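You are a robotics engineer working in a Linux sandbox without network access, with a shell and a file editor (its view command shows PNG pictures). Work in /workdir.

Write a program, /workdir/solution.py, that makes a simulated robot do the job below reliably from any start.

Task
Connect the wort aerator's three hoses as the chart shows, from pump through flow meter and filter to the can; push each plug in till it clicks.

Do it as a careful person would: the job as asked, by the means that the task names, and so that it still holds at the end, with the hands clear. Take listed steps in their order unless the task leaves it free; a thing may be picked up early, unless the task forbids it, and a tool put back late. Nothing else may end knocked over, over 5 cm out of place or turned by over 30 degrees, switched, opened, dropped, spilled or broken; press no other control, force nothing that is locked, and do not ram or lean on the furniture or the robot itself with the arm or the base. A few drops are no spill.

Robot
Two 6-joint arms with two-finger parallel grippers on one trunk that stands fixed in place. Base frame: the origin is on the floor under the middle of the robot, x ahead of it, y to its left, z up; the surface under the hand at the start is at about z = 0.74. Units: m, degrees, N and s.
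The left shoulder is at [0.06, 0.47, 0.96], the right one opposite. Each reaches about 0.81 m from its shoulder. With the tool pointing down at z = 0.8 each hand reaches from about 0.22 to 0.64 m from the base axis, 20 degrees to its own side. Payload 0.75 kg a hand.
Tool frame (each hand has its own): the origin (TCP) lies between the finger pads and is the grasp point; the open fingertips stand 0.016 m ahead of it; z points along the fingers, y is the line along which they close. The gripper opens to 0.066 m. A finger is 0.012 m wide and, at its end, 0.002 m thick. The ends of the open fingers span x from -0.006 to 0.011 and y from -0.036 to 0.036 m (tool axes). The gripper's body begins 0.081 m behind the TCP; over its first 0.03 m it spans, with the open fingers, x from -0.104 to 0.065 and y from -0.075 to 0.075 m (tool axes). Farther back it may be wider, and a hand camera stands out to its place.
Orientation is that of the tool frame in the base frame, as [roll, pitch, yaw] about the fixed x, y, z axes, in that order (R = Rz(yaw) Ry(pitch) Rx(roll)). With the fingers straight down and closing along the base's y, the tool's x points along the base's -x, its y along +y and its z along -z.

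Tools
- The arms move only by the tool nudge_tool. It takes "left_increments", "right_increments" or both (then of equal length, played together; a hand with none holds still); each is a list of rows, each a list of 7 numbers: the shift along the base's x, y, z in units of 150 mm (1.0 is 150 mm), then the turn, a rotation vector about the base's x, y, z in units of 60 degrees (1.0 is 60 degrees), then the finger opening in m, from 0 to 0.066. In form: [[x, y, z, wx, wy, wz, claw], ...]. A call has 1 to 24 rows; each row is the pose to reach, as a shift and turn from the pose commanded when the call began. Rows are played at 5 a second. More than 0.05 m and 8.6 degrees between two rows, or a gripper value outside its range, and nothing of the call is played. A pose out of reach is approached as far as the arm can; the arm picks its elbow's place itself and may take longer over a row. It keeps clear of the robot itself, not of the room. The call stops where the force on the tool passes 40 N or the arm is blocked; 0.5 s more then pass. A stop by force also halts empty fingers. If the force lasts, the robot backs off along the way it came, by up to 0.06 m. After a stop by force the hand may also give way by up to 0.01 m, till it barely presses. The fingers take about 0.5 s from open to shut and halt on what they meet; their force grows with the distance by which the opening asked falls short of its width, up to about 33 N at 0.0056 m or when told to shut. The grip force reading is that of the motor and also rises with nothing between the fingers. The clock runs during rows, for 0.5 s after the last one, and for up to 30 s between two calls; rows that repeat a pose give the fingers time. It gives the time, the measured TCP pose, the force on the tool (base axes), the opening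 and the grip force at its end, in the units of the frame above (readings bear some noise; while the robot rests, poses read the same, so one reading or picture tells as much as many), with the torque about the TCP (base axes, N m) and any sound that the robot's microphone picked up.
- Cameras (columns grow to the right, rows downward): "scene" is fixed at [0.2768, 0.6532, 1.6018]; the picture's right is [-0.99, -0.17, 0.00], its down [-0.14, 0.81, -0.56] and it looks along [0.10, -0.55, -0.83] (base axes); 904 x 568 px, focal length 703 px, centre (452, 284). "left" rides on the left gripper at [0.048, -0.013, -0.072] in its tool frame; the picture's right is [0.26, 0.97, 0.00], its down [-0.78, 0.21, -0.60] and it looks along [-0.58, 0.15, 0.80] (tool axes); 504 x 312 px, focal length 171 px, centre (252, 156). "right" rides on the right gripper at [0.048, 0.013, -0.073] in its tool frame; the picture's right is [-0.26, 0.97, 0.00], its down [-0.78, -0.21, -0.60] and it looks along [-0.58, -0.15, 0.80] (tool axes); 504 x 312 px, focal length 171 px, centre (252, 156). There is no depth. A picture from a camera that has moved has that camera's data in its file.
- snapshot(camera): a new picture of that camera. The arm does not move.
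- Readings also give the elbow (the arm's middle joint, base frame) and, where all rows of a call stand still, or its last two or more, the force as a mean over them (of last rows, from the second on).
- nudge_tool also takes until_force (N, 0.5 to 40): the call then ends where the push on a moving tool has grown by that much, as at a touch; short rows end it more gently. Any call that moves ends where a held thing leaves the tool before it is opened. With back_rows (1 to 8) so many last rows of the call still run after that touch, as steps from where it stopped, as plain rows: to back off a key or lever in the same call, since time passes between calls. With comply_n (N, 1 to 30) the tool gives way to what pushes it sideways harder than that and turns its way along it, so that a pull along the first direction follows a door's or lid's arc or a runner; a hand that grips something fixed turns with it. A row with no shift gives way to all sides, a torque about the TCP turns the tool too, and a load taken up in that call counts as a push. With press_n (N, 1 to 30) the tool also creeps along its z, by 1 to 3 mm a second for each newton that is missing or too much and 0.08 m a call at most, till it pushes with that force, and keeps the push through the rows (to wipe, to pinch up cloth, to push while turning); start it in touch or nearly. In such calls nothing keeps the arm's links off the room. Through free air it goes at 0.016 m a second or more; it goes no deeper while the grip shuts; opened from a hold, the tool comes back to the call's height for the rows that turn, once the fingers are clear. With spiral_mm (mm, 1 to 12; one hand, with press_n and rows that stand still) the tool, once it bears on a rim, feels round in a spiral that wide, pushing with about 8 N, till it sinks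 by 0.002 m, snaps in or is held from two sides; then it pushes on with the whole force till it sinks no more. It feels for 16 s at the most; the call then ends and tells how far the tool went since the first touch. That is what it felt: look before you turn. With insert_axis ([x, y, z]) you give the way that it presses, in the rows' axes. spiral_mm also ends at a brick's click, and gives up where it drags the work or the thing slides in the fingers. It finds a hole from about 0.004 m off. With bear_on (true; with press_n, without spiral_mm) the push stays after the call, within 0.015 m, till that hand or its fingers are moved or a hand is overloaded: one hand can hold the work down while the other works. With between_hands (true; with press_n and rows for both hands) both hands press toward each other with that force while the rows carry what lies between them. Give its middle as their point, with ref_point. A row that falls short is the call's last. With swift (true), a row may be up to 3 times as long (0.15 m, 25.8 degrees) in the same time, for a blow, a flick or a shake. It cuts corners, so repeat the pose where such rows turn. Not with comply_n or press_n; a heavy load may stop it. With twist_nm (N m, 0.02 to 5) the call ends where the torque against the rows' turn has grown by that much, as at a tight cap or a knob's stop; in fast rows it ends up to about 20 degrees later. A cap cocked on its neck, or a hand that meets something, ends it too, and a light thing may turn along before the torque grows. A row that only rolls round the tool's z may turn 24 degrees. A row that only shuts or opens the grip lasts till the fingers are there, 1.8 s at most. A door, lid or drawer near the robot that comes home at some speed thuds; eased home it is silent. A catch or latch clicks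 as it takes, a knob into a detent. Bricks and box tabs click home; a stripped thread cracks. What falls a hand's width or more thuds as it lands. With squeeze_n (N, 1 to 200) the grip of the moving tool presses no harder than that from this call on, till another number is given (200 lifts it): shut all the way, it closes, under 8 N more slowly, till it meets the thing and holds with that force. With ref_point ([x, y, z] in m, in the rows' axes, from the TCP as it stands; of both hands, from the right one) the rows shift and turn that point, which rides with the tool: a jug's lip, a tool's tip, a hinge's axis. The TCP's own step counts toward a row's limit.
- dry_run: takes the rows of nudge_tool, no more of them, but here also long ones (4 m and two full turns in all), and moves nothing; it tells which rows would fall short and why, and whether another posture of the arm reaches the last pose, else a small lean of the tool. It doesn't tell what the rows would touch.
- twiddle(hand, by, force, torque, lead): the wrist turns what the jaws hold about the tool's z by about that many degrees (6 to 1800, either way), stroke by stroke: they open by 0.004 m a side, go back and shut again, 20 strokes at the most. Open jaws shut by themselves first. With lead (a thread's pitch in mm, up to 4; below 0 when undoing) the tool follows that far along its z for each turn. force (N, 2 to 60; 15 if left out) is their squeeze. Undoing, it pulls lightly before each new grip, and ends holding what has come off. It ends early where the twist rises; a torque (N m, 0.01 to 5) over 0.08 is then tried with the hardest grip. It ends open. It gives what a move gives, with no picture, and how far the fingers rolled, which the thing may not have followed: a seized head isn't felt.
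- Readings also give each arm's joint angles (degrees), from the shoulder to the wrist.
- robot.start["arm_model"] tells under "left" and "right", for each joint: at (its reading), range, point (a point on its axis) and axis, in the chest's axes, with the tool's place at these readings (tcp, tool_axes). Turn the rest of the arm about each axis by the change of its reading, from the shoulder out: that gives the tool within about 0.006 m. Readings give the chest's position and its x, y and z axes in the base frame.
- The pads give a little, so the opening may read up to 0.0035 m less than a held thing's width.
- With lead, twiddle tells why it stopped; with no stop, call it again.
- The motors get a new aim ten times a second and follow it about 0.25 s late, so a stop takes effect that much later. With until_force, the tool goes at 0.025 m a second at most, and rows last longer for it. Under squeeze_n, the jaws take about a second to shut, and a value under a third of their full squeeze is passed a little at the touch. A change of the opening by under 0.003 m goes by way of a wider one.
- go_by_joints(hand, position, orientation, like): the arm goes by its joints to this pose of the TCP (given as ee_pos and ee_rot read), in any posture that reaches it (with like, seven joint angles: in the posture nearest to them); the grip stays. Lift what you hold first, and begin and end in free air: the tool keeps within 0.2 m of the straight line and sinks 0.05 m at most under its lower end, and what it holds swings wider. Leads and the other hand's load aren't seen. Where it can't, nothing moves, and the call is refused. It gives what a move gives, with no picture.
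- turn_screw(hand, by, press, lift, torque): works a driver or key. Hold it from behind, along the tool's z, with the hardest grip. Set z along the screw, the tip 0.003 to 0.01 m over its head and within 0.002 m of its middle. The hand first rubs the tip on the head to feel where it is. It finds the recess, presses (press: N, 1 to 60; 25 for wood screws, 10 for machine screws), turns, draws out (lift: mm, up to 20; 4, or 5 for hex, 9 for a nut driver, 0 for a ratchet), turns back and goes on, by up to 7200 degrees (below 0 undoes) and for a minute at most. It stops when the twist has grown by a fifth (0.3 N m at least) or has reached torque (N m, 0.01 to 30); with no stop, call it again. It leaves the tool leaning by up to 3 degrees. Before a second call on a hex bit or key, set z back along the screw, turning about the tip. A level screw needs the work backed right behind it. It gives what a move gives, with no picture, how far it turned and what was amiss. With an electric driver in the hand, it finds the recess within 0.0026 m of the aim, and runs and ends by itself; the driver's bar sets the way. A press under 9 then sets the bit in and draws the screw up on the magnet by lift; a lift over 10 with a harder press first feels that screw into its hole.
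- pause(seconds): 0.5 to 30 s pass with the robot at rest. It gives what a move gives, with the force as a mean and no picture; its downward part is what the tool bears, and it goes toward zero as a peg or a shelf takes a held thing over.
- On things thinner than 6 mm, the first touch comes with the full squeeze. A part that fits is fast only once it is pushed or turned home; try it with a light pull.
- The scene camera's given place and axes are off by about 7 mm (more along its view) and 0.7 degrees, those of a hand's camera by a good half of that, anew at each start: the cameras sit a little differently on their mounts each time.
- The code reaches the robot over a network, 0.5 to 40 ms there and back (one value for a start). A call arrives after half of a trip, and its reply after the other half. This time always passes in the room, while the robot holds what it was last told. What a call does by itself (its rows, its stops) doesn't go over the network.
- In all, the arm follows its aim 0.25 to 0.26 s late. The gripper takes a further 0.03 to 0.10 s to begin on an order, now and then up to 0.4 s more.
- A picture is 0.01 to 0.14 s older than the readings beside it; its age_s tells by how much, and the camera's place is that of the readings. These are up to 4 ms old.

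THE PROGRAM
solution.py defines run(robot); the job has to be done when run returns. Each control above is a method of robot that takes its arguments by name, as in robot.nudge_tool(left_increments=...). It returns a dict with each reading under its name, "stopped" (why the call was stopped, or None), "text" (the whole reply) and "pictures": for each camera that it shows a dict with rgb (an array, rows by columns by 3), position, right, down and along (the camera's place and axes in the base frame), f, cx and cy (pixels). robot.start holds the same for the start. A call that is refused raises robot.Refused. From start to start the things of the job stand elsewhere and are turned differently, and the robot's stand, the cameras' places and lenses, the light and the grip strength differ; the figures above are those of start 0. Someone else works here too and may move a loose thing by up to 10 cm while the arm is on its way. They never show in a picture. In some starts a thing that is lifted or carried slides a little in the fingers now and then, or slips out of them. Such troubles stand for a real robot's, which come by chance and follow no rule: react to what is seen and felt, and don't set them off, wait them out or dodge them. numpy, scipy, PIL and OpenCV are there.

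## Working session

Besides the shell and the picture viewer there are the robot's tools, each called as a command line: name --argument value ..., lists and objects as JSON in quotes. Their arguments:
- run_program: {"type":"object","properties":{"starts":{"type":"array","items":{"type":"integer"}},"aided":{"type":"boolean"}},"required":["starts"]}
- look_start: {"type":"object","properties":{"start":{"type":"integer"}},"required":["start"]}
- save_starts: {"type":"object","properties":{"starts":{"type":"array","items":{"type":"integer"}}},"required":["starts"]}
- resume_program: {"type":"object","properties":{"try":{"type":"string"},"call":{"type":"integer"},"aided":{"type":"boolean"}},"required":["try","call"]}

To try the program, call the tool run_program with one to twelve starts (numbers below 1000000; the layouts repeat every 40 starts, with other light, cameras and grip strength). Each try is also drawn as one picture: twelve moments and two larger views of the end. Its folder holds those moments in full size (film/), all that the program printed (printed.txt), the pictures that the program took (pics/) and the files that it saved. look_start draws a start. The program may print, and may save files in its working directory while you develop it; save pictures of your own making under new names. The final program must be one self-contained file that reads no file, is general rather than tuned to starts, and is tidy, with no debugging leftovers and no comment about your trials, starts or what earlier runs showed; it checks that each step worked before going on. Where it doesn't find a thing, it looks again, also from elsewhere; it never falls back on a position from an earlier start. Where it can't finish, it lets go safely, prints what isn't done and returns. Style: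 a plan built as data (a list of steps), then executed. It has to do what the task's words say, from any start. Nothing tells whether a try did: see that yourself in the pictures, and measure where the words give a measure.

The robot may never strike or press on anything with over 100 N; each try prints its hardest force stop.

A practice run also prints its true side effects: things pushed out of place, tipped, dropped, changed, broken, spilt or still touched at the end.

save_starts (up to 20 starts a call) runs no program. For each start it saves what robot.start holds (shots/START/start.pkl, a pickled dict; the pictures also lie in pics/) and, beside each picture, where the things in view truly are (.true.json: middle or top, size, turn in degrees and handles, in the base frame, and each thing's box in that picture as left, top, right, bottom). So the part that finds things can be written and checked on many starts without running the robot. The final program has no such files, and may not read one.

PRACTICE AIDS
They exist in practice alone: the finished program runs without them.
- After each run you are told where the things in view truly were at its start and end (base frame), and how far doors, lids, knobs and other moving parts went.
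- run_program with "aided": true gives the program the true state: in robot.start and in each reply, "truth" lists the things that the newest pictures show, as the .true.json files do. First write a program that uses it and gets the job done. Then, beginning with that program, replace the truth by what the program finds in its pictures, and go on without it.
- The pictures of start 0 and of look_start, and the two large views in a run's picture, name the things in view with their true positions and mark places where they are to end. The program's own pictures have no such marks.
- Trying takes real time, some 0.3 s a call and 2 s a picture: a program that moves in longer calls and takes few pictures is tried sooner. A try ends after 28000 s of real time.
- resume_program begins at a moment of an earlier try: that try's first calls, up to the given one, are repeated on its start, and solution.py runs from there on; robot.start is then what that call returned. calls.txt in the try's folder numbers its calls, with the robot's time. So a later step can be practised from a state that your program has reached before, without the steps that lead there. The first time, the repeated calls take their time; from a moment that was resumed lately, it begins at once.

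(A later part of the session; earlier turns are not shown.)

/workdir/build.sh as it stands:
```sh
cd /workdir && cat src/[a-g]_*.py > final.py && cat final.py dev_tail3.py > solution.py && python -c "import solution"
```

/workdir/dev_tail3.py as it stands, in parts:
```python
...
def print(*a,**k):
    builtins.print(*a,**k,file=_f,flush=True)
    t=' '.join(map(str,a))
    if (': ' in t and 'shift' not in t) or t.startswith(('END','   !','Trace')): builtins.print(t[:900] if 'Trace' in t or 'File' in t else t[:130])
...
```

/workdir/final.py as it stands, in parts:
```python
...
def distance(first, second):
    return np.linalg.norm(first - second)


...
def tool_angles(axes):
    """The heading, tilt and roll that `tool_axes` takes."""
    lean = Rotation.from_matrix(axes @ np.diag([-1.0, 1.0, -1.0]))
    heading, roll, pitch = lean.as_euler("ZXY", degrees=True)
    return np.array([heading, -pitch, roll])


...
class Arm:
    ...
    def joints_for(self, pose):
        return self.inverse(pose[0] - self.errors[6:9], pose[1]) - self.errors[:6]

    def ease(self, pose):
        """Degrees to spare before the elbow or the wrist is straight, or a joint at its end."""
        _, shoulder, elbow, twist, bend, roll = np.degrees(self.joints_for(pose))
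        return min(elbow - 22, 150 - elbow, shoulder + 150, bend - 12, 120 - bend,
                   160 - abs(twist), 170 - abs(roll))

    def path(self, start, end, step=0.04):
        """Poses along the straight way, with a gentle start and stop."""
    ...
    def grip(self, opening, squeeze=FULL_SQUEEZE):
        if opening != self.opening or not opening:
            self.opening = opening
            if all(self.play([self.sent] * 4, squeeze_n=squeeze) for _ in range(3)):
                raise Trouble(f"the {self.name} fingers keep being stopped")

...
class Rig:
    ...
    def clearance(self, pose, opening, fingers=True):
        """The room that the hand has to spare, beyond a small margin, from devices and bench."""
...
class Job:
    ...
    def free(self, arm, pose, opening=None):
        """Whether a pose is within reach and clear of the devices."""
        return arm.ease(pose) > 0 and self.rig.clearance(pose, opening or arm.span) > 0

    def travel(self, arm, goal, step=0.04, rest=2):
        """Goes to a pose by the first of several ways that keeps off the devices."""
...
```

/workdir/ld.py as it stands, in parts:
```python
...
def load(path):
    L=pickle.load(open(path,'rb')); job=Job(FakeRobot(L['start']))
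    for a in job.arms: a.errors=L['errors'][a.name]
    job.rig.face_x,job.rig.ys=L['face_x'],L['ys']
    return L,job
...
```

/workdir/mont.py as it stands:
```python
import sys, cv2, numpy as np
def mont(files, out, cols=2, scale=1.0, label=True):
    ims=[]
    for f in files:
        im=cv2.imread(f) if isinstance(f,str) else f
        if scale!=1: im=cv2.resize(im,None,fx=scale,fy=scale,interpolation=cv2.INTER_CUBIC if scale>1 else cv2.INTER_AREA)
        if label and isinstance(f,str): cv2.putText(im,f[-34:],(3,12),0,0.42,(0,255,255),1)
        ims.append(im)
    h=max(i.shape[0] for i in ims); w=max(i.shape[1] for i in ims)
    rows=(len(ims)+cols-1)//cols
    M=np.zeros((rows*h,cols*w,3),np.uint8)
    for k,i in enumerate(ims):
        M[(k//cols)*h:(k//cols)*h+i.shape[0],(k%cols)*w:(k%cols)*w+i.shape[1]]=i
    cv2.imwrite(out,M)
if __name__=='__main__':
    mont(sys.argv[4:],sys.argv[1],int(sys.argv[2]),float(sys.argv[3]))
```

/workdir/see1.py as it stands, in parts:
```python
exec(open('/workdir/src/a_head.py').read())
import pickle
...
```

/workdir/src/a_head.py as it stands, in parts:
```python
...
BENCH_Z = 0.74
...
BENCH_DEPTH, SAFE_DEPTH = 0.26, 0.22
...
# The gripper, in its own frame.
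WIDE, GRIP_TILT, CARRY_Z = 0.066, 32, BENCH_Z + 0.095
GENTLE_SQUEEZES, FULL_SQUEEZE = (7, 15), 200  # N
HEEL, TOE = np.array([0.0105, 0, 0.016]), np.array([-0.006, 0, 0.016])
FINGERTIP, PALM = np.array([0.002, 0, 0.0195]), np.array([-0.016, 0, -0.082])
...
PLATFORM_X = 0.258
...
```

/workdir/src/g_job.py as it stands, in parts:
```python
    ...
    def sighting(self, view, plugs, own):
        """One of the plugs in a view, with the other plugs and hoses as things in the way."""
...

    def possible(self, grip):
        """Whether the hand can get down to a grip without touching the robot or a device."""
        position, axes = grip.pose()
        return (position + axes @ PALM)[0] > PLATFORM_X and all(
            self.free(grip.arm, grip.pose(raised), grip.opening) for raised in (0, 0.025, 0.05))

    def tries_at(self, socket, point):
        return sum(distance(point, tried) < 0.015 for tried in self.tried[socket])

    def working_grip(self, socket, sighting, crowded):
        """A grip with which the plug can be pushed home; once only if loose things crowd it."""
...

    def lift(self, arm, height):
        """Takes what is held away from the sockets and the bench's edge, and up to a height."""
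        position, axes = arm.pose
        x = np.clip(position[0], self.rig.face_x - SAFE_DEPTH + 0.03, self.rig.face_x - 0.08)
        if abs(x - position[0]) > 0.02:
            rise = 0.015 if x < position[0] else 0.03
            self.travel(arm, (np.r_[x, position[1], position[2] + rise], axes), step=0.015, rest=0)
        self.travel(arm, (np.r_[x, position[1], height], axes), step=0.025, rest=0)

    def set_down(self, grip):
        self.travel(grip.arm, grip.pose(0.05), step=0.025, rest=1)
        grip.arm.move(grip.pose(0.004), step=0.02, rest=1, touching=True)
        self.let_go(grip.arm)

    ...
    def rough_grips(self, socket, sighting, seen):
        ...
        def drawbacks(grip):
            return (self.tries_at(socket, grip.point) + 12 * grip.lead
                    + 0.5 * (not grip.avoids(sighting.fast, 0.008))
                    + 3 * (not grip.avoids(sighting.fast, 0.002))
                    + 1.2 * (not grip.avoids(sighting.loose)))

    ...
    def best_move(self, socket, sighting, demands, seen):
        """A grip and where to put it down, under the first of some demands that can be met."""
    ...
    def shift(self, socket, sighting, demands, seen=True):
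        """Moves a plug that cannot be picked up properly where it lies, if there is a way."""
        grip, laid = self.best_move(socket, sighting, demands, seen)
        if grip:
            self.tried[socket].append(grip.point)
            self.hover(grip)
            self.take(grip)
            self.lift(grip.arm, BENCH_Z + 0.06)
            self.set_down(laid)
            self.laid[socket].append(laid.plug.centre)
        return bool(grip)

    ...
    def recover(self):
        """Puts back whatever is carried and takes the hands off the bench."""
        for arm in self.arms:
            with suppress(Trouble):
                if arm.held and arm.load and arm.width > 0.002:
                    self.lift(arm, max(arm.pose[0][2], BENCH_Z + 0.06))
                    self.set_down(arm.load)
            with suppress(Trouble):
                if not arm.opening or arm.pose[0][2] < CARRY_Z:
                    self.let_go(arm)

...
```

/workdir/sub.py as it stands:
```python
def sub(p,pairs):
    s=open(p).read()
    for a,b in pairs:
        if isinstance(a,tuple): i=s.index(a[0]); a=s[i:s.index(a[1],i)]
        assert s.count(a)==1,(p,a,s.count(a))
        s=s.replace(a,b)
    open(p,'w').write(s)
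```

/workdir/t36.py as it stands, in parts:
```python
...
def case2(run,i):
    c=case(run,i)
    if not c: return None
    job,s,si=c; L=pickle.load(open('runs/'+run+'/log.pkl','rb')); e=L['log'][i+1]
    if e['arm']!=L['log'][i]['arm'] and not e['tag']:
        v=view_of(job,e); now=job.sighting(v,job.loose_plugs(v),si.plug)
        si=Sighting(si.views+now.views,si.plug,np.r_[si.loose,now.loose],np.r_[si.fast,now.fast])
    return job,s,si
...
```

run_program --starts '[166,161,168,188,195,203,191,170,172,174,178,193]'

```text
start 166: the program ran to its end; ended at 674 s after 374 calls; force stops 0; side effects: none; picture: runs/055_start166/film.png
truly, at the start (base frame, m): yellow hose middle [0.427, 0.235, 0.744]; hose plug middle [0.451, 0.495, 0.748], turned 176.0 degrees; hose plug middle [0.426, -0.027, 0.748], turned -2.0 degrees; red hose middle [0.485, 0.118, 0.744]; hose plug middle [0.462, 0.378, 0.748], turned -173.0 degrees; hose plug middle [0.53, -0.14, 0.748], turned 8.0 degrees; blue hose middle [0.564, 0.137, 0.744]; hose plug middle [0.562, 0.399, 0.748], turned -178.0 degrees; hose plug middle [0.59, -0.124, 0.748], turned 3.0 degrees
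truly, at the end (base frame, m): yellow hose middle [0.447, -0.016, 0.77]; hose plug middle [0.556, 0.155, 0.79], turned 89.0 degrees; hose plug middle [0.556, -0.19, 0.79], turned -90.0 degrees; red hose middle [0.434, 0.087, 0.761]; hose plug middle [0.556, 0.225, 0.79], turned -85.0 degrees; hose plug middle [0.556, -0.03, 0.79], turned 91.0 degrees; blue hose middle [0.445, 0.201, 0.765]; hose plug middle [0.556, 0.37, 0.79], turned 90.0 degrees; hose plug middle [0.556, 0.04, 0.79], turned -91.0 degrees
END t=674 6 snaps 6 pics 59 cpu 96

start 161: the program ran to its end; ended at 437 s after 264 calls; force stops 0; side effects: none; picture: runs/055_start161/film.png
truly, at the start (base frame, m): yellow hose middle [0.331, 0.196, 0.746]; hose plug middle [0.339, 0.44, 0.748], turned -5.0 degrees; hose plug middle [0.458, -0.006, 0.748], turned -122.0 degrees; red hose middle [0.417, 0.008, 0.745]; hose plug middle [0.382, 0.266, 0.748], turned -13.0 degrees; hose plug middle [0.483, -0.244, 0.748], turned -169.0 degrees; blue hose middle [0.371, 0.02, 0.744]; hose plug middle [0.445, 0.263, 0.748], turned 166.0 degrees; hose plug middle [0.366, -0.233, 0.748], turned -4.0 degrees; hose chart middle [0.725, 0.152, 0.898], turned -90.0 degrees
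truly, at the end (base frame, m): yellow hose middle [0.406, 0.097, 0.777]; hose plug middle [0.506, 0.225, 0.79], turned 91.0 degrees; hose plug middle [0.506, -0.03, 0.79], turned 90.0 degrees; red hose middle [0.4, 0.188, 0.764]; hose plug middle [0.506, 0.37, 0.79], turned 88.0 degrees; hose plug middle [0.506, 0.04, 0.79], turned -96.0 degrees; blue hose middle [0.406, -0.002, 0.764]; hose plug middle [0.506, 0.155, 0.79], turned 90.0 degrees
  held:  [-3.2 -0.3 -1.8] pitch 9.0
END t=437 6 snaps 6 pics 52 cpu 51

start 168: the program ran to its end; ended at 534 s after 320 calls; force stops 0; side effects: none; picture: runs/055_start168/film.png
truly, at the start (base frame, m): yellow hose middle [0.353, 0.115, 0.744]; hose plug middle [0.377, 0.376, 0.748], turned 176.0 degrees; hose plug middle [0.351, -0.147, 0.748], turned -2.0 degrees; red hose middle [0.52, 0.057, 0.744]; hose plug middle [0.535, 0.319, 0.748], turned 179.0 degrees; hose plug middle [0.528, -0.204, 0.748], turned 0.0 degrees; blue hose middle [0.439, 0.01, 0.744]; hose plug middle [0.446, 0.271, 0.748], turned -180.0 degrees; hose plug middle [0.454, -0.252, 0.748], turned 1.0 degrees
truly, at the end (base frame, m): yellow hose middle [0.447, -0.065, 0.768]; hose plug middle [0.556, 0.105, 0.79], turned 91.0 degrees; hose plug middle [0.556, -0.24, 0.79], turned -95.0 degrees; red hose middle [0.444, 0.158, 0.765]; hose plug middle [0.556, 0.32, 0.79], turned 89.0 degrees; hose plug middle [0.556, -0.01, 0.79], turned -116.0 degrees; blue hose middle [0.432, 0.045, 0.76]; hose plug middle [0.556, 0.175, 0.79], turned -70.0 degrees; hose plug middle [0.556, -0.08, 0.79], turned 96.0 degrees
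  made way pump OUT
END t=534 6 snaps 6 pics 59 cpu 71

start 188: the program ran to its end; ended at 843 s after 435 calls; force stops 0; side effects: none; picture: runs/055_start188/film.png
truly, at the start (base frame, m): yellow hose middle [0.427, 0.125, 0.745]; hose plug middle [0.396, 0.383, 0.748], turned 9.0 degrees; hose plug middle [0.485, -0.129, 0.748], turned -172.0 degrees; red hose middle [0.415, 0.03, 0.747]; hose plug middle [0.469, 0.273, 0.75], turned -64.0 degrees; hose plug middle [0.477, -0.213, 0.748], turned -152.0 degrees; blue hose middle [0.469, -0.025, 0.744]; hose plug middle [0.451, 0.234, 0.748], turned -167.0 degrees; hose plug middle [0.508, -0.283, 0.748], turned 7.0 degrees
truly, at the end (base frame, m): yellow hose middle [0.411, -0.092, 0.77]; hose plug middle [0.506, 0.055, 0.79], turned 89.0 degrees; hose plug middle [0.506, -0.29, 0.79], turned -91.0 degrees; red hose middle [0.412, 0.073, 0.764]; hose plug middle [0.506, 0.27, 0.79], turned -80.0 degrees; hose plug middle [0.506, -0.06, 0.79], turned -91.0 degrees; blue hose middle [0.383, 0.004, 0.761]; hose plug middle [0.506, 0.125, 0.79], turned 88.0 degrees; hose plug middle [0.506, -0.13, 0.789], turned 93.0 degrees
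  made way pump OUT
  made way pump OUT
  made way pump OUT
  made way meter OUT
END t=842 6 snaps 6 pics 70 cpu 180

start 195: the program ran to its end; ended at 545 s after 316 calls; force stops 0; side effects: none; picture: runs/055_start195/film.png
truly, at the start (base frame, m): yellow hose middle [0.342, 0.08, 0.744]; hose plug middle [0.302, 0.339, 0.748], turned -172.0 degrees; hose plug middle [0.402, -0.175, 0.748], turned 9.0 degrees; red hose middle [0.295, -0.028, 0.745]; hose plug middle [0.373, 0.216, 0.748], turned 163.0 degrees; hose plug middle [0.275, -0.284, 0.748], turned -7.0 degrees; blue hose middle [0.443, -0.036, 0.744]; hose plug middle [0.42, 0.224, 0.748], turned -173.0 degrees; hose plug middle [0.487, -0.294, 0.748], turned 8.0 degrees
truly, at the end (base frame, m): yellow hose middle [0.338, -0.082, 0.763]; hose plug middle [0.456, 0.075, 0.79], turned -40.0 degrees; hose plug middle [0.456, -0.18, 0.79], turned 91.0 degrees; red hose middle [0.36, -0.144, 0.768]; hose plug middle [0.456, 0.005, 0.79], turned 90.0 degrees; hose plug middle [0.456, -0.34, 0.789], turned -158.0 degrees; blue hose middle [0.346, 0.054, 0.762]; hose plug middle [0.456, 0.22, 0.79], turned 87.0 degrees; hose plug middle [0.456, -0.11, 0.79], turned 101.0 degrees; funnel lid middle [0.305, 0.65, 0.752], turned -90.0 degrees; gasket ring middle [0.435, 0.598, 0.755], turned -90.0 degrees
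  made way pump OUT
END t=545 6 snaps 6 pics 57 cpu 82

start 203: the program ran to its end; ended at 666 s after 396 calls; force stops 0; side effects: none; picture: runs/055_start203/film.png
truly, at the start (base frame, m): yellow hose middle [0.317, 0.121, 0.744]; hose plug middle [0.34, 0.382, 0.748], turned 177.0 degrees; hose plug middle [0.316, -0.141, 0.748], turned -2.0 degrees; red hose middle [0.486, 0.093, 0.746]; hose plug middle [0.513, 0.347, 0.748], turned 173.0 degrees; hose plug middle [0.52, -0.161, 0.748], turned 2.0 degrees; blue hose middle [0.502, -0.033, 0.744]; hose plug middle [0.561, 0.221, 0.748], turned 175.0 degrees; hose plug middle [0.471, -0.291, 0.748], turned -6.0 degrees
truly, at the end (base frame, m): yellow hose middle [0.449, -0.065, 0.765]; hose plug middle [0.556, 0.105, 0.79], turned -90.0 degrees; hose plug middle [0.556, -0.24, 0.79], turned -101.0 degrees; red hose middle [0.443, 0.075, 0.763]; hose plug middle [0.556, 0.175, 0.79], turned -90.0 degrees; hose plug middle [0.556, -0.08, 0.79], turned 90.0 degrees; blue hose middle [0.447, 0.146, 0.763]; hose plug middle [0.556, 0.32, 0.79], turned 90.0 degrees; hose plug middle [0.556, -0.01, 0.79], turned 107.0 degrees
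plug into pump OUT: the left arm has no clear way
  held:  [ 0.2  0.1 -1. ] pitch 10.5
plug into meter IN: the plug sits askew in the right fingers
  push_on: t=600 can AIR 4.6
END t=666 6 snaps 6 pics 61 cpu 79

start 191: the program ran to its end; ended at 467 s after 281 calls; force stops 0; side effects: none; picture: runs/055_start191/film.png
truly, at the start (base frame, m): yellow hose middle [0.328, 0.206, 0.744]; hose plug middle [0.341, 0.467, 0.748], turned 179.0 degrees; hose plug middle [0.339, -0.056, 0.748], turned 1.0 degrees; red hose middle [0.41, 0.093, 0.744]; hose plug middle [0.374, 0.352, 0.748], turned -170.0 degrees; hose plug middle [0.469, -0.162, 0.748], turned 11.0 degrees; blue hose middle [0.355, 0.091, 0.744]; hose plug middle [0.308, 0.347, 0.748], turned -42.0 degrees; hose plug middle [0.425, -0.162, 0.748], turned 13.0 degrees; hose chart middle [0.691, 0.189, 0.898], turned -93.0 degrees
truly, at the end (base frame, m): yellow hose middle [0.331, 0.048, 0.764]; hose plug middle [0.456, 0.175, 0.79], turned -90.0 degrees; hose plug middle [0.456, -0.08, 0.79], turned 90.0 degrees; red hose middle [0.346, 0.156, 0.762]; hose plug middle [0.456, 0.32, 0.79], turned 86.0 degrees; hose plug middle [0.456, -0.01, 0.79], turned 91.0 degrees; blue hose middle [0.35, -0.066, 0.763]; hose plug middle [0.456, 0.105, 0.79], turned 89.0 degrees; hose plug middle [0.456, -0.24, 0.79], turned 101.0 degrees
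END t=467 6 snaps 6 pics 53 cpu 58

start 170: the program ran to its end; ended at 500 s after 298 calls; force stops 0; side effects: none; picture: runs/055_start170/film.png
truly, at the start (base frame, m): yellow hose middle [0.233, -0.072, 0.744]; hose plug middle [0.247, 0.19, 0.748], turned 179.0 degrees; hose plug middle [0.243, -0.333, 0.748], turned 1.0 degrees; red hose middle [0.429, 0.035, 0.744]; hose plug middle [0.467, 0.294, 0.748], turned 174.0 degrees; hose plug middle [0.413, -0.226, 0.748], turned -5.0 degrees; blue hose middle [0.36, -0.077, 0.744]; hose plug middle [0.417, 0.178, 0.748], turned 169.0 degrees; hose plug middle [0.325, -0.337, 0.748], turned -10.0 degrees
truly, at the end (base frame, m): yellow hose middle [0.347, -0.164, 0.769]; hose plug middle [0.456, 0.005, 0.79], turned -90.0 degrees; hose plug middle [0.456, -0.34, 0.79], turned -90.0 degrees; red hose middle [0.332, -0.055, 0.76]; hose plug middle [0.456, 0.075, 0.79], turned 86.0 degrees; hose plug middle [0.456, -0.18, 0.79], turned 91.0 degrees; blue hose middle [0.345, 0.055, 0.766]; hose plug middle [0.456, 0.22, 0.79], turned 84.0 degrees; hose plug middle [0.456, -0.11, 0.79], turned -91.0 degrees
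END t=500 6 snaps 6 pics 52 cpu 59

start 172: the program ran to its end; ended at 534 s after 300 calls; force stops 0; side effects: none; picture: runs/055_start172/film.png
truly, at the start (base frame, m): yellow hose middle [0.463, 0.118, 0.746]; hose plug middle [0.435, 0.378, 0.748], turned -177.0 degrees; hose plug middle [0.502, -0.14, 0.748], turned -2.0 degrees; red hose middle [0.361, 0.17, 0.744]; hose plug middle [0.35, 0.431, 0.748], turned -176.0 degrees; hose plug middle [0.395, -0.09, 0.748], turned 6.0 degrees; blue hose middle [0.47, -0.043, 0.744]; hose plug middle [0.481, 0.216, 0.748], turned -174.0 degrees; hose plug middle [0.488, -0.302, 0.748], turned 2.0 degrees
truly, at the end (base frame, m): yellow hose middle [0.442, 0.071, 0.765]; hose plug middle [0.556, 0.175, 0.79], turned 91.0 degrees; hose plug middle [0.556, -0.08, 0.79], turned 91.0 degrees; red hose middle [0.449, -0.064, 0.766]; hose plug middle [0.556, 0.105, 0.79], turned 93.0 degrees; hose plug middle [0.556, -0.24, 0.79], turned -91.0 degrees; blue hose middle [0.445, 0.149, 0.764]; hose plug middle [0.556, 0.32, 0.79], turned 90.0 degrees; hose plug middle [0.556, -0.01, 0.79], turned -89.0 degrees
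plug into meter IN: the right fingers shut on 30.6 mm
END t=534 6 snaps 6 pics 55 cpu 71

start 174: the program ran to its end; ended at 482 s after 289 calls; force stops 0; side effects: none; picture: runs/055_start174/film.png
truly, at the start (base frame, m): yellow hose middle [0.288, 0.039, 0.744]; hose plug middle [0.294, 0.3, 0.748], turned -180.0 degrees; hose plug middle [0.304, -0.223, 0.748], turned 2.0 degrees; red hose middle [0.385, -0.038, 0.744]; hose plug middle [0.396, 0.223, 0.748], turned 179.0 degrees; hose plug middle [0.395, -0.3, 0.748], turned 1.0 degrees; blue hose middle [0.484, -0.118, 0.744]; hose plug middle [0.448, 0.142, 0.748], turned -170.0 degrees; hose plug middle [0.542, -0.373, 0.748], turned 11.0 degrees
truly, at the end (base frame, m): yellow hose middle [0.397, -0.116, 0.769]; hose plug middle [0.506, 0.055, 0.79], turned 121.0 degrees; hose plug middle [0.506, -0.29, 0.79], turned -128.0 degrees; red hose middle [0.394, 0.107, 0.766]; hose plug middle [0.506, 0.27, 0.79], turned 88.0 degrees; hose plug middle [0.506, -0.06, 0.79], turned -100.0 degrees; blue hose middle [0.383, -0.006, 0.76]; hose plug middle [0.506, 0.125, 0.79], turned 87.0 degrees; hose plug middle [0.506, -0.13, 0.79], turned 97.0 degrees
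END t=482 6 snaps 6 pics 53 cpu 57

start 178: the program ran to its end; ended at 488 s after 282 calls; force stops 0; side effects: none; picture: runs/055_start178/film.png
truly, at the start (base frame, m): yellow hose middle [0.335, 0.069, 0.744]; hose plug middle [0.335, 0.331, 0.748], turned -178.0 degrees; hose plug middle [0.358, -0.191, 0.748], turned 3.0 degrees; red hose middle [0.513, 0.132, 0.744]; hose plug middle [0.536, 0.392, 0.748], turned 177.0 degrees; hose plug middle [0.512, -0.13, 0.748], turned -2.0 degrees; blue hose middle [0.458, 0.055, 0.744]; hose plug middle [0.491, 0.314, 0.748], turned 175.0 degrees; hose plug middle [0.448, -0.207, 0.748], turned -4.0 degrees
truly, at the end (base frame, m): yellow hose middle [0.447, -0.065, 0.77]; hose plug middle [0.556, 0.105, 0.79], turned -72.0 degrees; hose plug middle [0.556, -0.24, 0.79], turned -94.0 degrees; red hose middle [0.432, 0.047, 0.761]; hose plug middle [0.556, 0.175, 0.79], turned 61.0 degrees; hose plug middle [0.556, -0.08, 0.79], turned 89.0 degrees; blue hose middle [0.444, 0.148, 0.765]; hose plug middle [0.556, 0.32, 0.79], turned 89.0 degrees; hose plug middle [0.556, -0.01, 0.79], turned -89.0 degrees
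END t=488 6 snaps 6 pics 52 cpu 59

start 193: the program ran to its end; ended at 619 s after 342 calls; force stops 0; side effects: none; picture: runs/055_start193/film.png
truly, at the start (base frame, m): yellow hose middle [0.346, -0.002, 0.744]; hose plug middle [0.33, 0.26, 0.748], turned -175.0 degrees; hose plug middle [0.379, -0.261, 0.748], turned -177.0 degrees; red hose middle [0.384, -0.06, 0.744]; hose plug middle [0.398, 0.201, 0.748], turned 179.0 degrees; hose plug middle [0.396, -0.321, 0.748], turned 0.0 degrees; blue hose middle [0.404, -0.145, 0.744]; hose plug middle [0.378, 0.116, 0.748], turned -34.0 degrees; hose plug middle [0.44, -0.404, 0.748], turned 6.0 degrees; hose chart middle [0.68, -0.031, 0.898], turned -102.0 degrees
truly, at the end (base frame, m): yellow hose middle [0.339, -0.133, 0.766]; hose plug middle [0.456, 0.025, 0.79], turned -88.0 degrees; hose plug middle [0.456, -0.23, 0.79], turned 75.0 degrees; red hose middle [0.36, -0.197, 0.763]; hose plug middle [0.456, -0.045, 0.79], turned -69.0 degrees; hose plug middle [0.456, -0.39, 0.789], turned -103.0 degrees; blue hose middle [0.346, -0.002, 0.764]; hose plug middle [0.456, 0.17, 0.79], turned -89.0 degrees; hose plug middle [0.456, -0.16, 0.79], turned -91.0 degrees
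END t=619 6 snaps 6 pics 58 cpu 113
```

```bash
cd /workdir && grep -v "gentle" runs/055_start203/dev.txt | cut -c1-175 | head -70; grep -B5 -A4 "30.6" runs/055_start172/dev.txt | cut -c1-150; grep "shift\|plan\|set down\|^[pmfc]" runs/055_start188/dev.txt | head -34
```

```text
pump OUT blue t=77
  shift: t=85 pump OUT [  -3.5 -100.8] h83 True
  plan [-70. 100.] room 45
  zs [20.  16.5 19.7  8.2  5.5  4.6  4.1  4.2  4.2  4.2  4.3  5.7  3.8  3.8  3.8  3.4  5. ]
  take t=127 left r8 [  -3.9 -104.2] h113 t-15 r-24 o42 off [ 4.3 -1.1  5. ] w 14.1 F 21
plug into pump OUT: the left arm has no clear way
  shift: t=146 pump OUT [ -0.4 -95.6] h97 True
  plan [-110.  -20.] room 45
  zs [19.7  4.1  3.6  2.5  1.3  1.1  1.3  1.   1.2]
  take t=175 left r8 [  0.  -99.1] h82 t10 r-24 o36 off [ 1.8 -0.4  1.2] w 15.1 F 21
  set down [-110.9  -23.4] h75
  zs [20.4  1.1  1.1  1.   1.3  1.3]
  take t=210 left r8 [-114.8   -7.6] h87 t32 r0 o30 off [ 1.4 -0.2  1.3] w 15.0 F 22
  held [-0.5 -0.3 -0.2] pitch -0.0
  press t=231 True ['snap'] [-10.6   0.6  -0.8] [-7.5  0.9 -1. ] [-4.2  0.9 -0.9] [-0.4  1.  -1. ] [ 1.2  1.  -1.2] [ 1.3  0.6 -1. ] [ 1.2  0.5 -1.1]
  gap -0.7
meter IN blue t=237
  zs [19.7 19.6  1.9  2.   2.6  2.   1.8]
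  take t=261 right r8 [ -91.2 -449.7] h-81 t32 r6 o30 off [2.4 0.6 1.8] w 15.0 F 21
  held:  [ 0.2  0.1 -1. ] pitch 10.5
plug into meter IN: the plug sits askew in the right fingers
  set down [ -91.2 -449.7] h-81
  zs [19.2 17.4 21.7  3.2  3.1  4.1  4.   3.9]
  take t=306 right r8 [ -93.1 -451.1] h-84 t32 r6 o30 off [1.7 2.2 3.9] w 14.6 F 21
  held [-0.  -0.2  0.1] pitch 0.9
  press t=328 True ['snap'] [-9.8  0.9  0.4] [-5.7  0.9  0.2] [-3.7  1.2 -0.2] [-0.1  0.7 -0.4] [ 0.2  1.2 -0.1] [ 0.1  1.4 -0.2]
  gap -0.4
meter OUT red t=345
  zs [19.3 19.5 20.3  2.4  2.3  1.1  1.7  1.6]
  take t=368 right r8 [ -76.7 -437.4] h-73 t32 r6 o30 off [0.1 1.9 1.6] w 14.8 F 21
  held [-0.2  0.   0.3] pitch 0.4
  press t=384 False [] [-11.8   0.6  -2.5] [-11.8   2.9  -4. ] [-11.8   3.7  -3.3]
  held [0. 0. 0.] pitch -0.0
  press t=404 True ['snap'] [-10.7   0.7   0. ] [-7.8  0.6 -0.7] [-5.3  0.4 -0.7] [-1.3  0.2 -0.9] [ 1.1  0.5 -1.1] [ 1.2  0.9 -1.1] [ 1.2  1.  -1.3]
  gap -1.0
filter IN red t=409
  shift: t=422 filter IN [-62.   24.3] h58 True
  plan [ -70.  -104.8] room 45
  zs [20.8  3.   3.2  1.6  0.8  0.7  0.5  0.2 -0.2  0.3  0.3]
  take t=450 left r8 [-59.4  28.5] h88 t-15 r-12 o42 off [0.4 0.7 0.3] w 14.4 F 21
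  set down [ -68.7 -100. ] h75
  zs [20.9  0.9  1.3  1.3  1.1]
  take t=478 left r8 [-52.7 -47.3] h21 t32 r0 o23 off [ 3.  -1.7  1.1] w 14.9 F 20
  held [-0.9 -0.2  0.9] pitch 2.8
  press t=496 True ['snap'] [-10.5   0.5   0.1] [-7.3  0.3  0.1] [-4.4  0.4  0. ] [ 0.3  0.7 -0. ] [0.7 0.2 0. ] [ 0.2  0.1 -0. ]
  gap -0.7
filter OUT yellow t=502
  zs [19.4  1.3  1.3  1.4  1.4  1.4]
  take t=523 left r8 [-224.8   59.6] h88 t32 r0 o30 off [ 2.3 -1.5  1.4] w 15.0 F 22
  held [-0.5 -0.1 -0.2] pitch 1.1
  press t=544 True ['snap'] [-10.    0.7  -0.2] [-7.2  0.6 -0.6] [-4.   0.8 -0.7] [ 0.1  1.  -0.9] [ 1.8  0.3 -0.8] [ 1.6  0.3 -0.6]
  gap -1.0
can AIR yellow t=550
  zs [19.3  0.   0.2  0.2  0.2]
  take t=571 right r8 [-253.5 -475.4] h-66 t32 r0 o30 off [1.2 1.1 0.2] w 14.6 F 21
  held [-0.1 -0.3  0.3] pitch 5.1
  press t=595 True [] [-12.1   0.7  -1.2] [-6.8  0.6 -0.7] [-5.4  0.5 -1. ] [-3.8  0.2 -2. ] [-2.9  0.3 -2.9] [-1.9 -0.  -2.8] [-2.1  0.2 -2.6]
  gap 4.6
  push_on: t=600 can AIR 4.6
  press t=621 True ['snap'] [-6.   0.6 -0.5] [-4.1  0.4 -0.3] [-1.8  0.2 -0.6] [-1.7  0.5 -0.6] [-1.6  0.8 -0.6]
  gap -0.0
pump OUT blue t=626
  gap -0.7
meter IN blue t=634
  gap -0.7
meter OUT red t=642
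  gap -0.7
filter IN red t=644
  gap -0.7
filter OUT yellow t=653
  gap -0.1
meter IN blue t=131
  shift: t=145 meter IN [ -94.5 -447.4] h-78 True
  plan [ -70.  -369.8] room 28
  gentle w 32.1 F 5.9
  gentle w 30.6 F 14.8
  zs [19.8 16.  22.3  5.8  4.6  5.6  6.1  6.1]
  take t=172 right r8 [ -95.2 -444. ] h-48 t10 r0 o42 off [1.5 2.4 6.1] w 30.6 F 15
plug into meter IN: the right fingers shut on 30.6 mm
  shift: t=187 meter IN [ -97.4 -444.4] h-69 True
  plan [ -70.  -349.8] room 33
  gentle w 5.1 F 7.8
  zs [19.  20.3  4.9  4.6  5.3  5.6  5.9  5.9]
  shift: t=78 can AIR [ -29.6 -396.9] h-81 True
  plan [ -70.  -538.3] room 45
  set down [ -78.5 -499.3] h-82
  shift: t=146 filter OUT [-105.3  -18.1] h97 True
  plan [-130.     5.9] room 45
  set down [-130.9    2.5] h75
  shift: t=208 filter IN [-63.1 -34.7] h102 True
  plan [-70.   75.6] room 45
  set down [-84.4  17.6] h87
pump OUT red t=267
  shift: t=281 pump OUT [-121.5   25.3] h84 True
  plan [-130.  100.] room 45
  set down [-130.9   96.6] h75
meter IN red t=377
  shift: t=389 meter IN [ -72.3 -409.1] h-79 True
  plan [-130.  -348.7] room 29
  set down [-130.9 -345.3] h-75
  shift: t=443 meter IN [-129.3 -352.4] h-69 True
  plan [-110.  -288.7] room 45
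  set down [-112.2 -286. ] h-50
  shift: t=547 can AIR [ -67.1 -393.4] h-40 True
  plan [ -70.  -478.3] room 45
  set down [ -72.2 -475.6] h-50
meter OUT blue t=593
filter IN blue t=653
filter OUT yellow t=705
can AIR yellow t=756
pump OUT red t=805
meter IN red t=812
meter OUT blue t=820
filter IN blue t=821
filter OUT yellow t=830
can AIR yellow t=831
```

View /workdir/runs/055_start161/film.png

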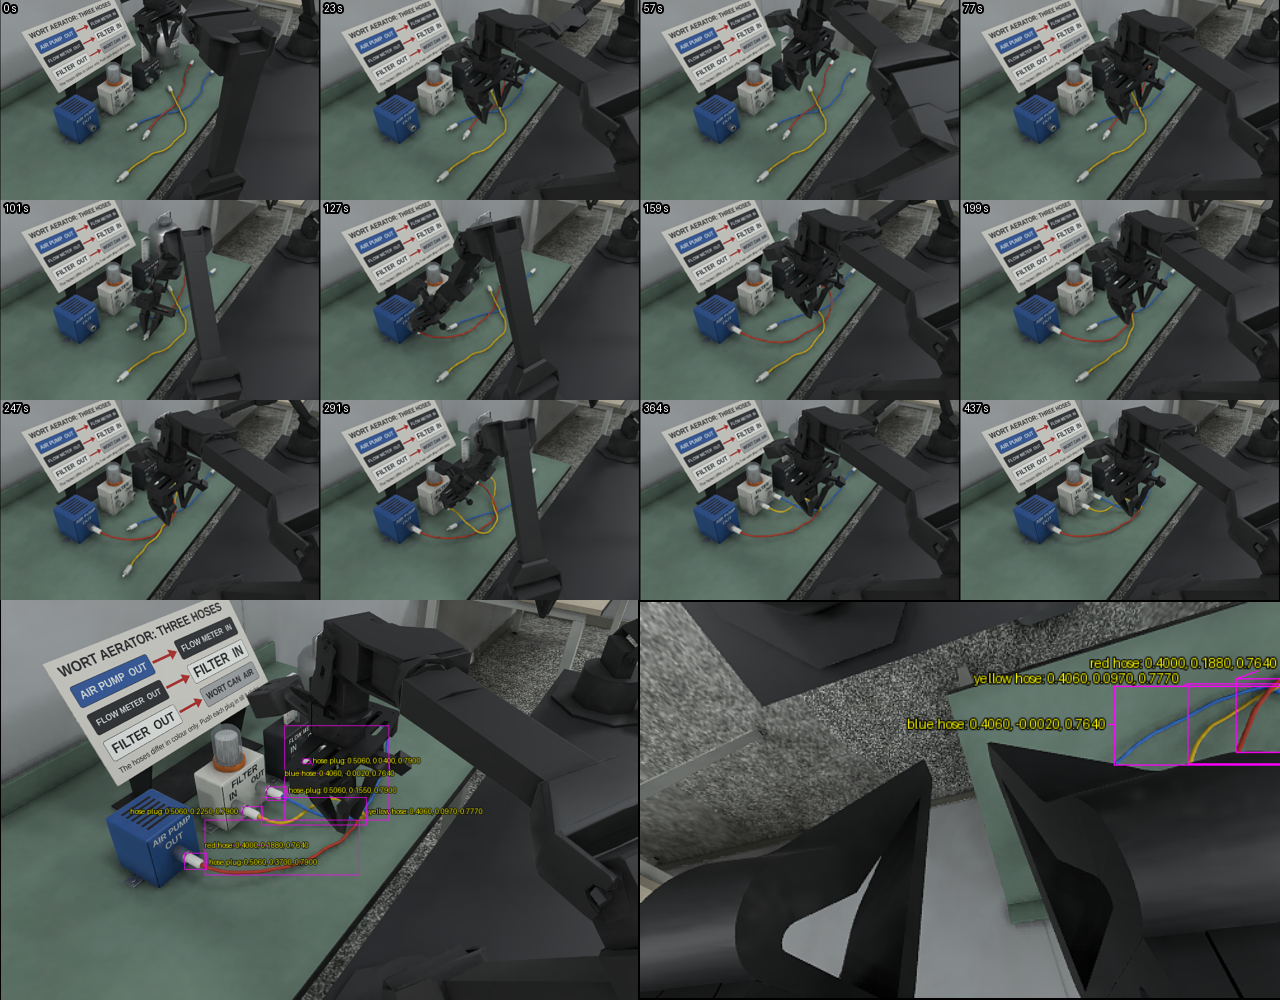

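```bash
cd /workdir && cat > t42.py <<'EOF'
from ld import *
import sys
L,job=load('runs/'+sys.argv[1]+'/log.pkl'); t=float(sys.argv[2]); job.rig.seated={}
c=[c for c in L['calls'] if c['t']<=t+0.6][-1]; arm=job.left if c['arm']=='left' else job.right
arm.read=c['read']; arm.width=c['w']; arm.opening=c['o']; start=arm.pose
print(start[0],tool_angles(start[1]),np.degrees(arm.read))
goal=(np.r_[job.rig.face_x-0.08,start[0][1],start[0][2]+0.015],start[1])
up=(np.r_[goal[0][:2],0.8],start[1])
for p in [start]+arm.path(start,goal,0.02)+arm.path(goal,up,0.02): print(p[0],'%.1f %.1f'%(arm.ease(p),1000*job.rig.clearance(p,arm.span)),np.degrees(arm.joints_for(p)).round())
print([ (k['t'],k['pose'][0].round(3).tolist(),k['o']) for k in L['calls'] if t<k['t']<t+12])
EOF
python t42.py 055_start203 127
```

```text
[0.5516 0.2187 0.7654] [113.6364 -15.9394 -24.4333] [ -30.1739  -37.1993   80.5657   25.9447   19.8486 -164.8992]
[0.5516 0.2187 0.7654] 5.1 11.4 [ -30.  -37.   81.   26.   20. -165.]
[0.5462 0.2187 0.7665] 3.7 15.5 [ -31.  -38.   82.   27.   19. -166.]
[0.5327 0.2187 0.7693] 0.1 23.1 [ -31.  -40.   85.   30.   19. -170.]
[0.5152 0.2187 0.7729] -4.8 32.3 [ -33.  -42.   89.   34.   18. -175.]
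[0.4977 0.2187 0.7765] -10.0 46.4 [ -34.  -45.   93.   37.   17. -180.]
[0.4842 0.2187 0.7793] -5.9 57.9 [-35. -46.  96.  41.  16. 176.]
[0.4788 0.2187 0.7804] -4.2 62.8 [-35. -47.  97.  42.  16. 174.]
[0.4788 0.2187 0.7902] -7.2 62.5 [-35. -48.  97.  39.  17. 177.]
[0.4788 0.2187 0.8   ] -10.1 62.5 [ -35.  -50.   97.   36.   18. -180.]
[(127.2, [0.552, 0.219, 0.765], 0.0), (129.0, [0.551, 0.219, 0.765], 0.026099999999999998), (130.1, [0.54, 0.218, 0.793], 0.026099999999999998), (131.0, [0.532, 0.214, 0.835], 0.026099999999999998), (132.6, [0.53, 0.214, 0.834], 0.066), (138.2, [0.336, 0.272, 1.047], 0.066)]
```

```bash
cd /workdir && cat > ed.py <<'EOF'
from sub import sub
sub('src/g_job.py',[
(('    def possible(','    def tries_at'),'''    def lifted(self, pose, height):
        """A pose at some height, and away from the sockets and the bench's edge."""
        x = np.clip(pose[0][0], self.rig.face_x - SAFE_DEPTH + 0.03, self.rig.face_x - 0.08)
        return np.r_[x, pose[0][1], height], pose[1]

    def possible(self, grip):
        """Whether the hand gets down to a grip and away without touching the robot or a device."""
        position, axes = grip.pose()
        return ((position + axes @ PALM)[0] > PLATFORM_X
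                and all(self.free(grip.arm, grip.pose(up), grip.opening) for up in (0, 0.025, 0.05))
                and grip.arm.ease(self.lifted((position, axes), SHIFT_Z)) > -3)

'''),
(('    def lift(','    def set_down'),'''    def lift(self, arm, height):
        """Takes what is held to safety at a low height first, and then up."""
        pose = arm.pose
        inward = self.lifted(pose, height)[0][0] - pose[0][0]
        if abs(inward) > 0.02:
            rise = 0.015 if inward < 0 else 0.03
            self.travel(arm, self.lifted(pose, pose[0][2] + rise), step=0.015, rest=0)
        self.travel(arm, self.lifted(pose, height), step=0.025, rest=0)

'''),
("self.lift(grip.arm, BENCH_Z + 0.06)","self.lift(grip.arm, SHIFT_Z)"),
("max(arm.pose[0][2], BENCH_Z + 0.06)","max(arm.pose[0][2], SHIFT_Z)")])
sub('src/a_head.py',[("WIDE, GRIP_TILT, CARRY_Z = 0.066, 32, BENCH_Z + 0.095\n","WIDE, GRIP_TILT = 0.066, 32\nSHIFT_Z, CARRY_Z = BENCH_Z + 0.06, BENCH_Z + 0.095\n")])
EOF
python ed.py; cat > t43.py <<'EOF'
from t36 import *
import multiprocessing as mp
def work(run):
    L=pickle.load(open('runs/'+run+'/log.pkl','rb')); log=L['log']; out=[]
    for s in ('pump OUT','meter IN'):
        i=[i for i,e in enumerate(log) if e['socket']==s][0]
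        c=case2(run,i)
        if not c: continue
        job,s,si=c; o=np.array([job.rig.face_x,job.rig.ys['pump OUT'],0]); f=lambda p:np.round(1000*(p-o)[:2]).astype(int).tolist()
        if job.working_grip(s,si,False): continue
        g,l=job.best_move(s,si,job.GOOD_MOVES,True)
        out.append('%s %s %s '%(run,s,f(si.plug.centre))+('none' if not g else '%s r%d h%d t%d r%d -> %s'%(g.arm.name,1000*g.radius,g.heading,g.tilt,g.roll,f(l.plug.centre))))
    return out
if __name__=='__main__':
    with mp.Pool(2) as P:
        for r in P.imap(work,sys.argv[1:]): print(*r,sep='\n')
EOF
export OMP_NUM_THREADS=1 OPENBLAS_NUM_THREADS=1; python t43.py 055_start203 054_start83 054_start243 055_start166 055_start195 055_start172 055_start170 055_start174
```

```text
055_start203 pump OUT [-3, -101] left r8 h83 t-15 r-24 -> [-70, 100]
054_start83 pump OUT [-4, -101] left r8 h83 t-15 r-24 -> [-70, 100]
054_start243 pump OUT [-4, -100] left r8 h83 t-15 r-24 -> [-70, 100]
055_start166 pump OUT [-3, 28] left r8 h91 t-15 r-24 -> [-70, 80]

055_start172 meter IN [-94, -447] right r8 h-47 t10 r0 -> [-70, -370]
```

```bash
cd /workdir && cat > ed.py <<'EOF'
from sub import sub
sub('src/g_job.py',[
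('''            return (self.tries_at(socket, grip.point) + 12 * grip.lead
''','''            return (self.tries_at(socket, grip.point)
                    + 12 * distance(grip.point, sighting.plug.centre)
''')])
EOF
python ed.py; export OMP_NUM_THREADS=1 OPENBLAS_NUM_THREADS=1; python t43.py 055_start203 055_start172; sh build.sh; awk 'length>100' final.py
```

```text
055_start203 pump OUT [-3, -101] left r8 h83 t-15 r-24 -> [-70, 100]
055_start172 meter IN [-94, -447] right r8 h-77 t10 r0 -> [-70, -370]
```

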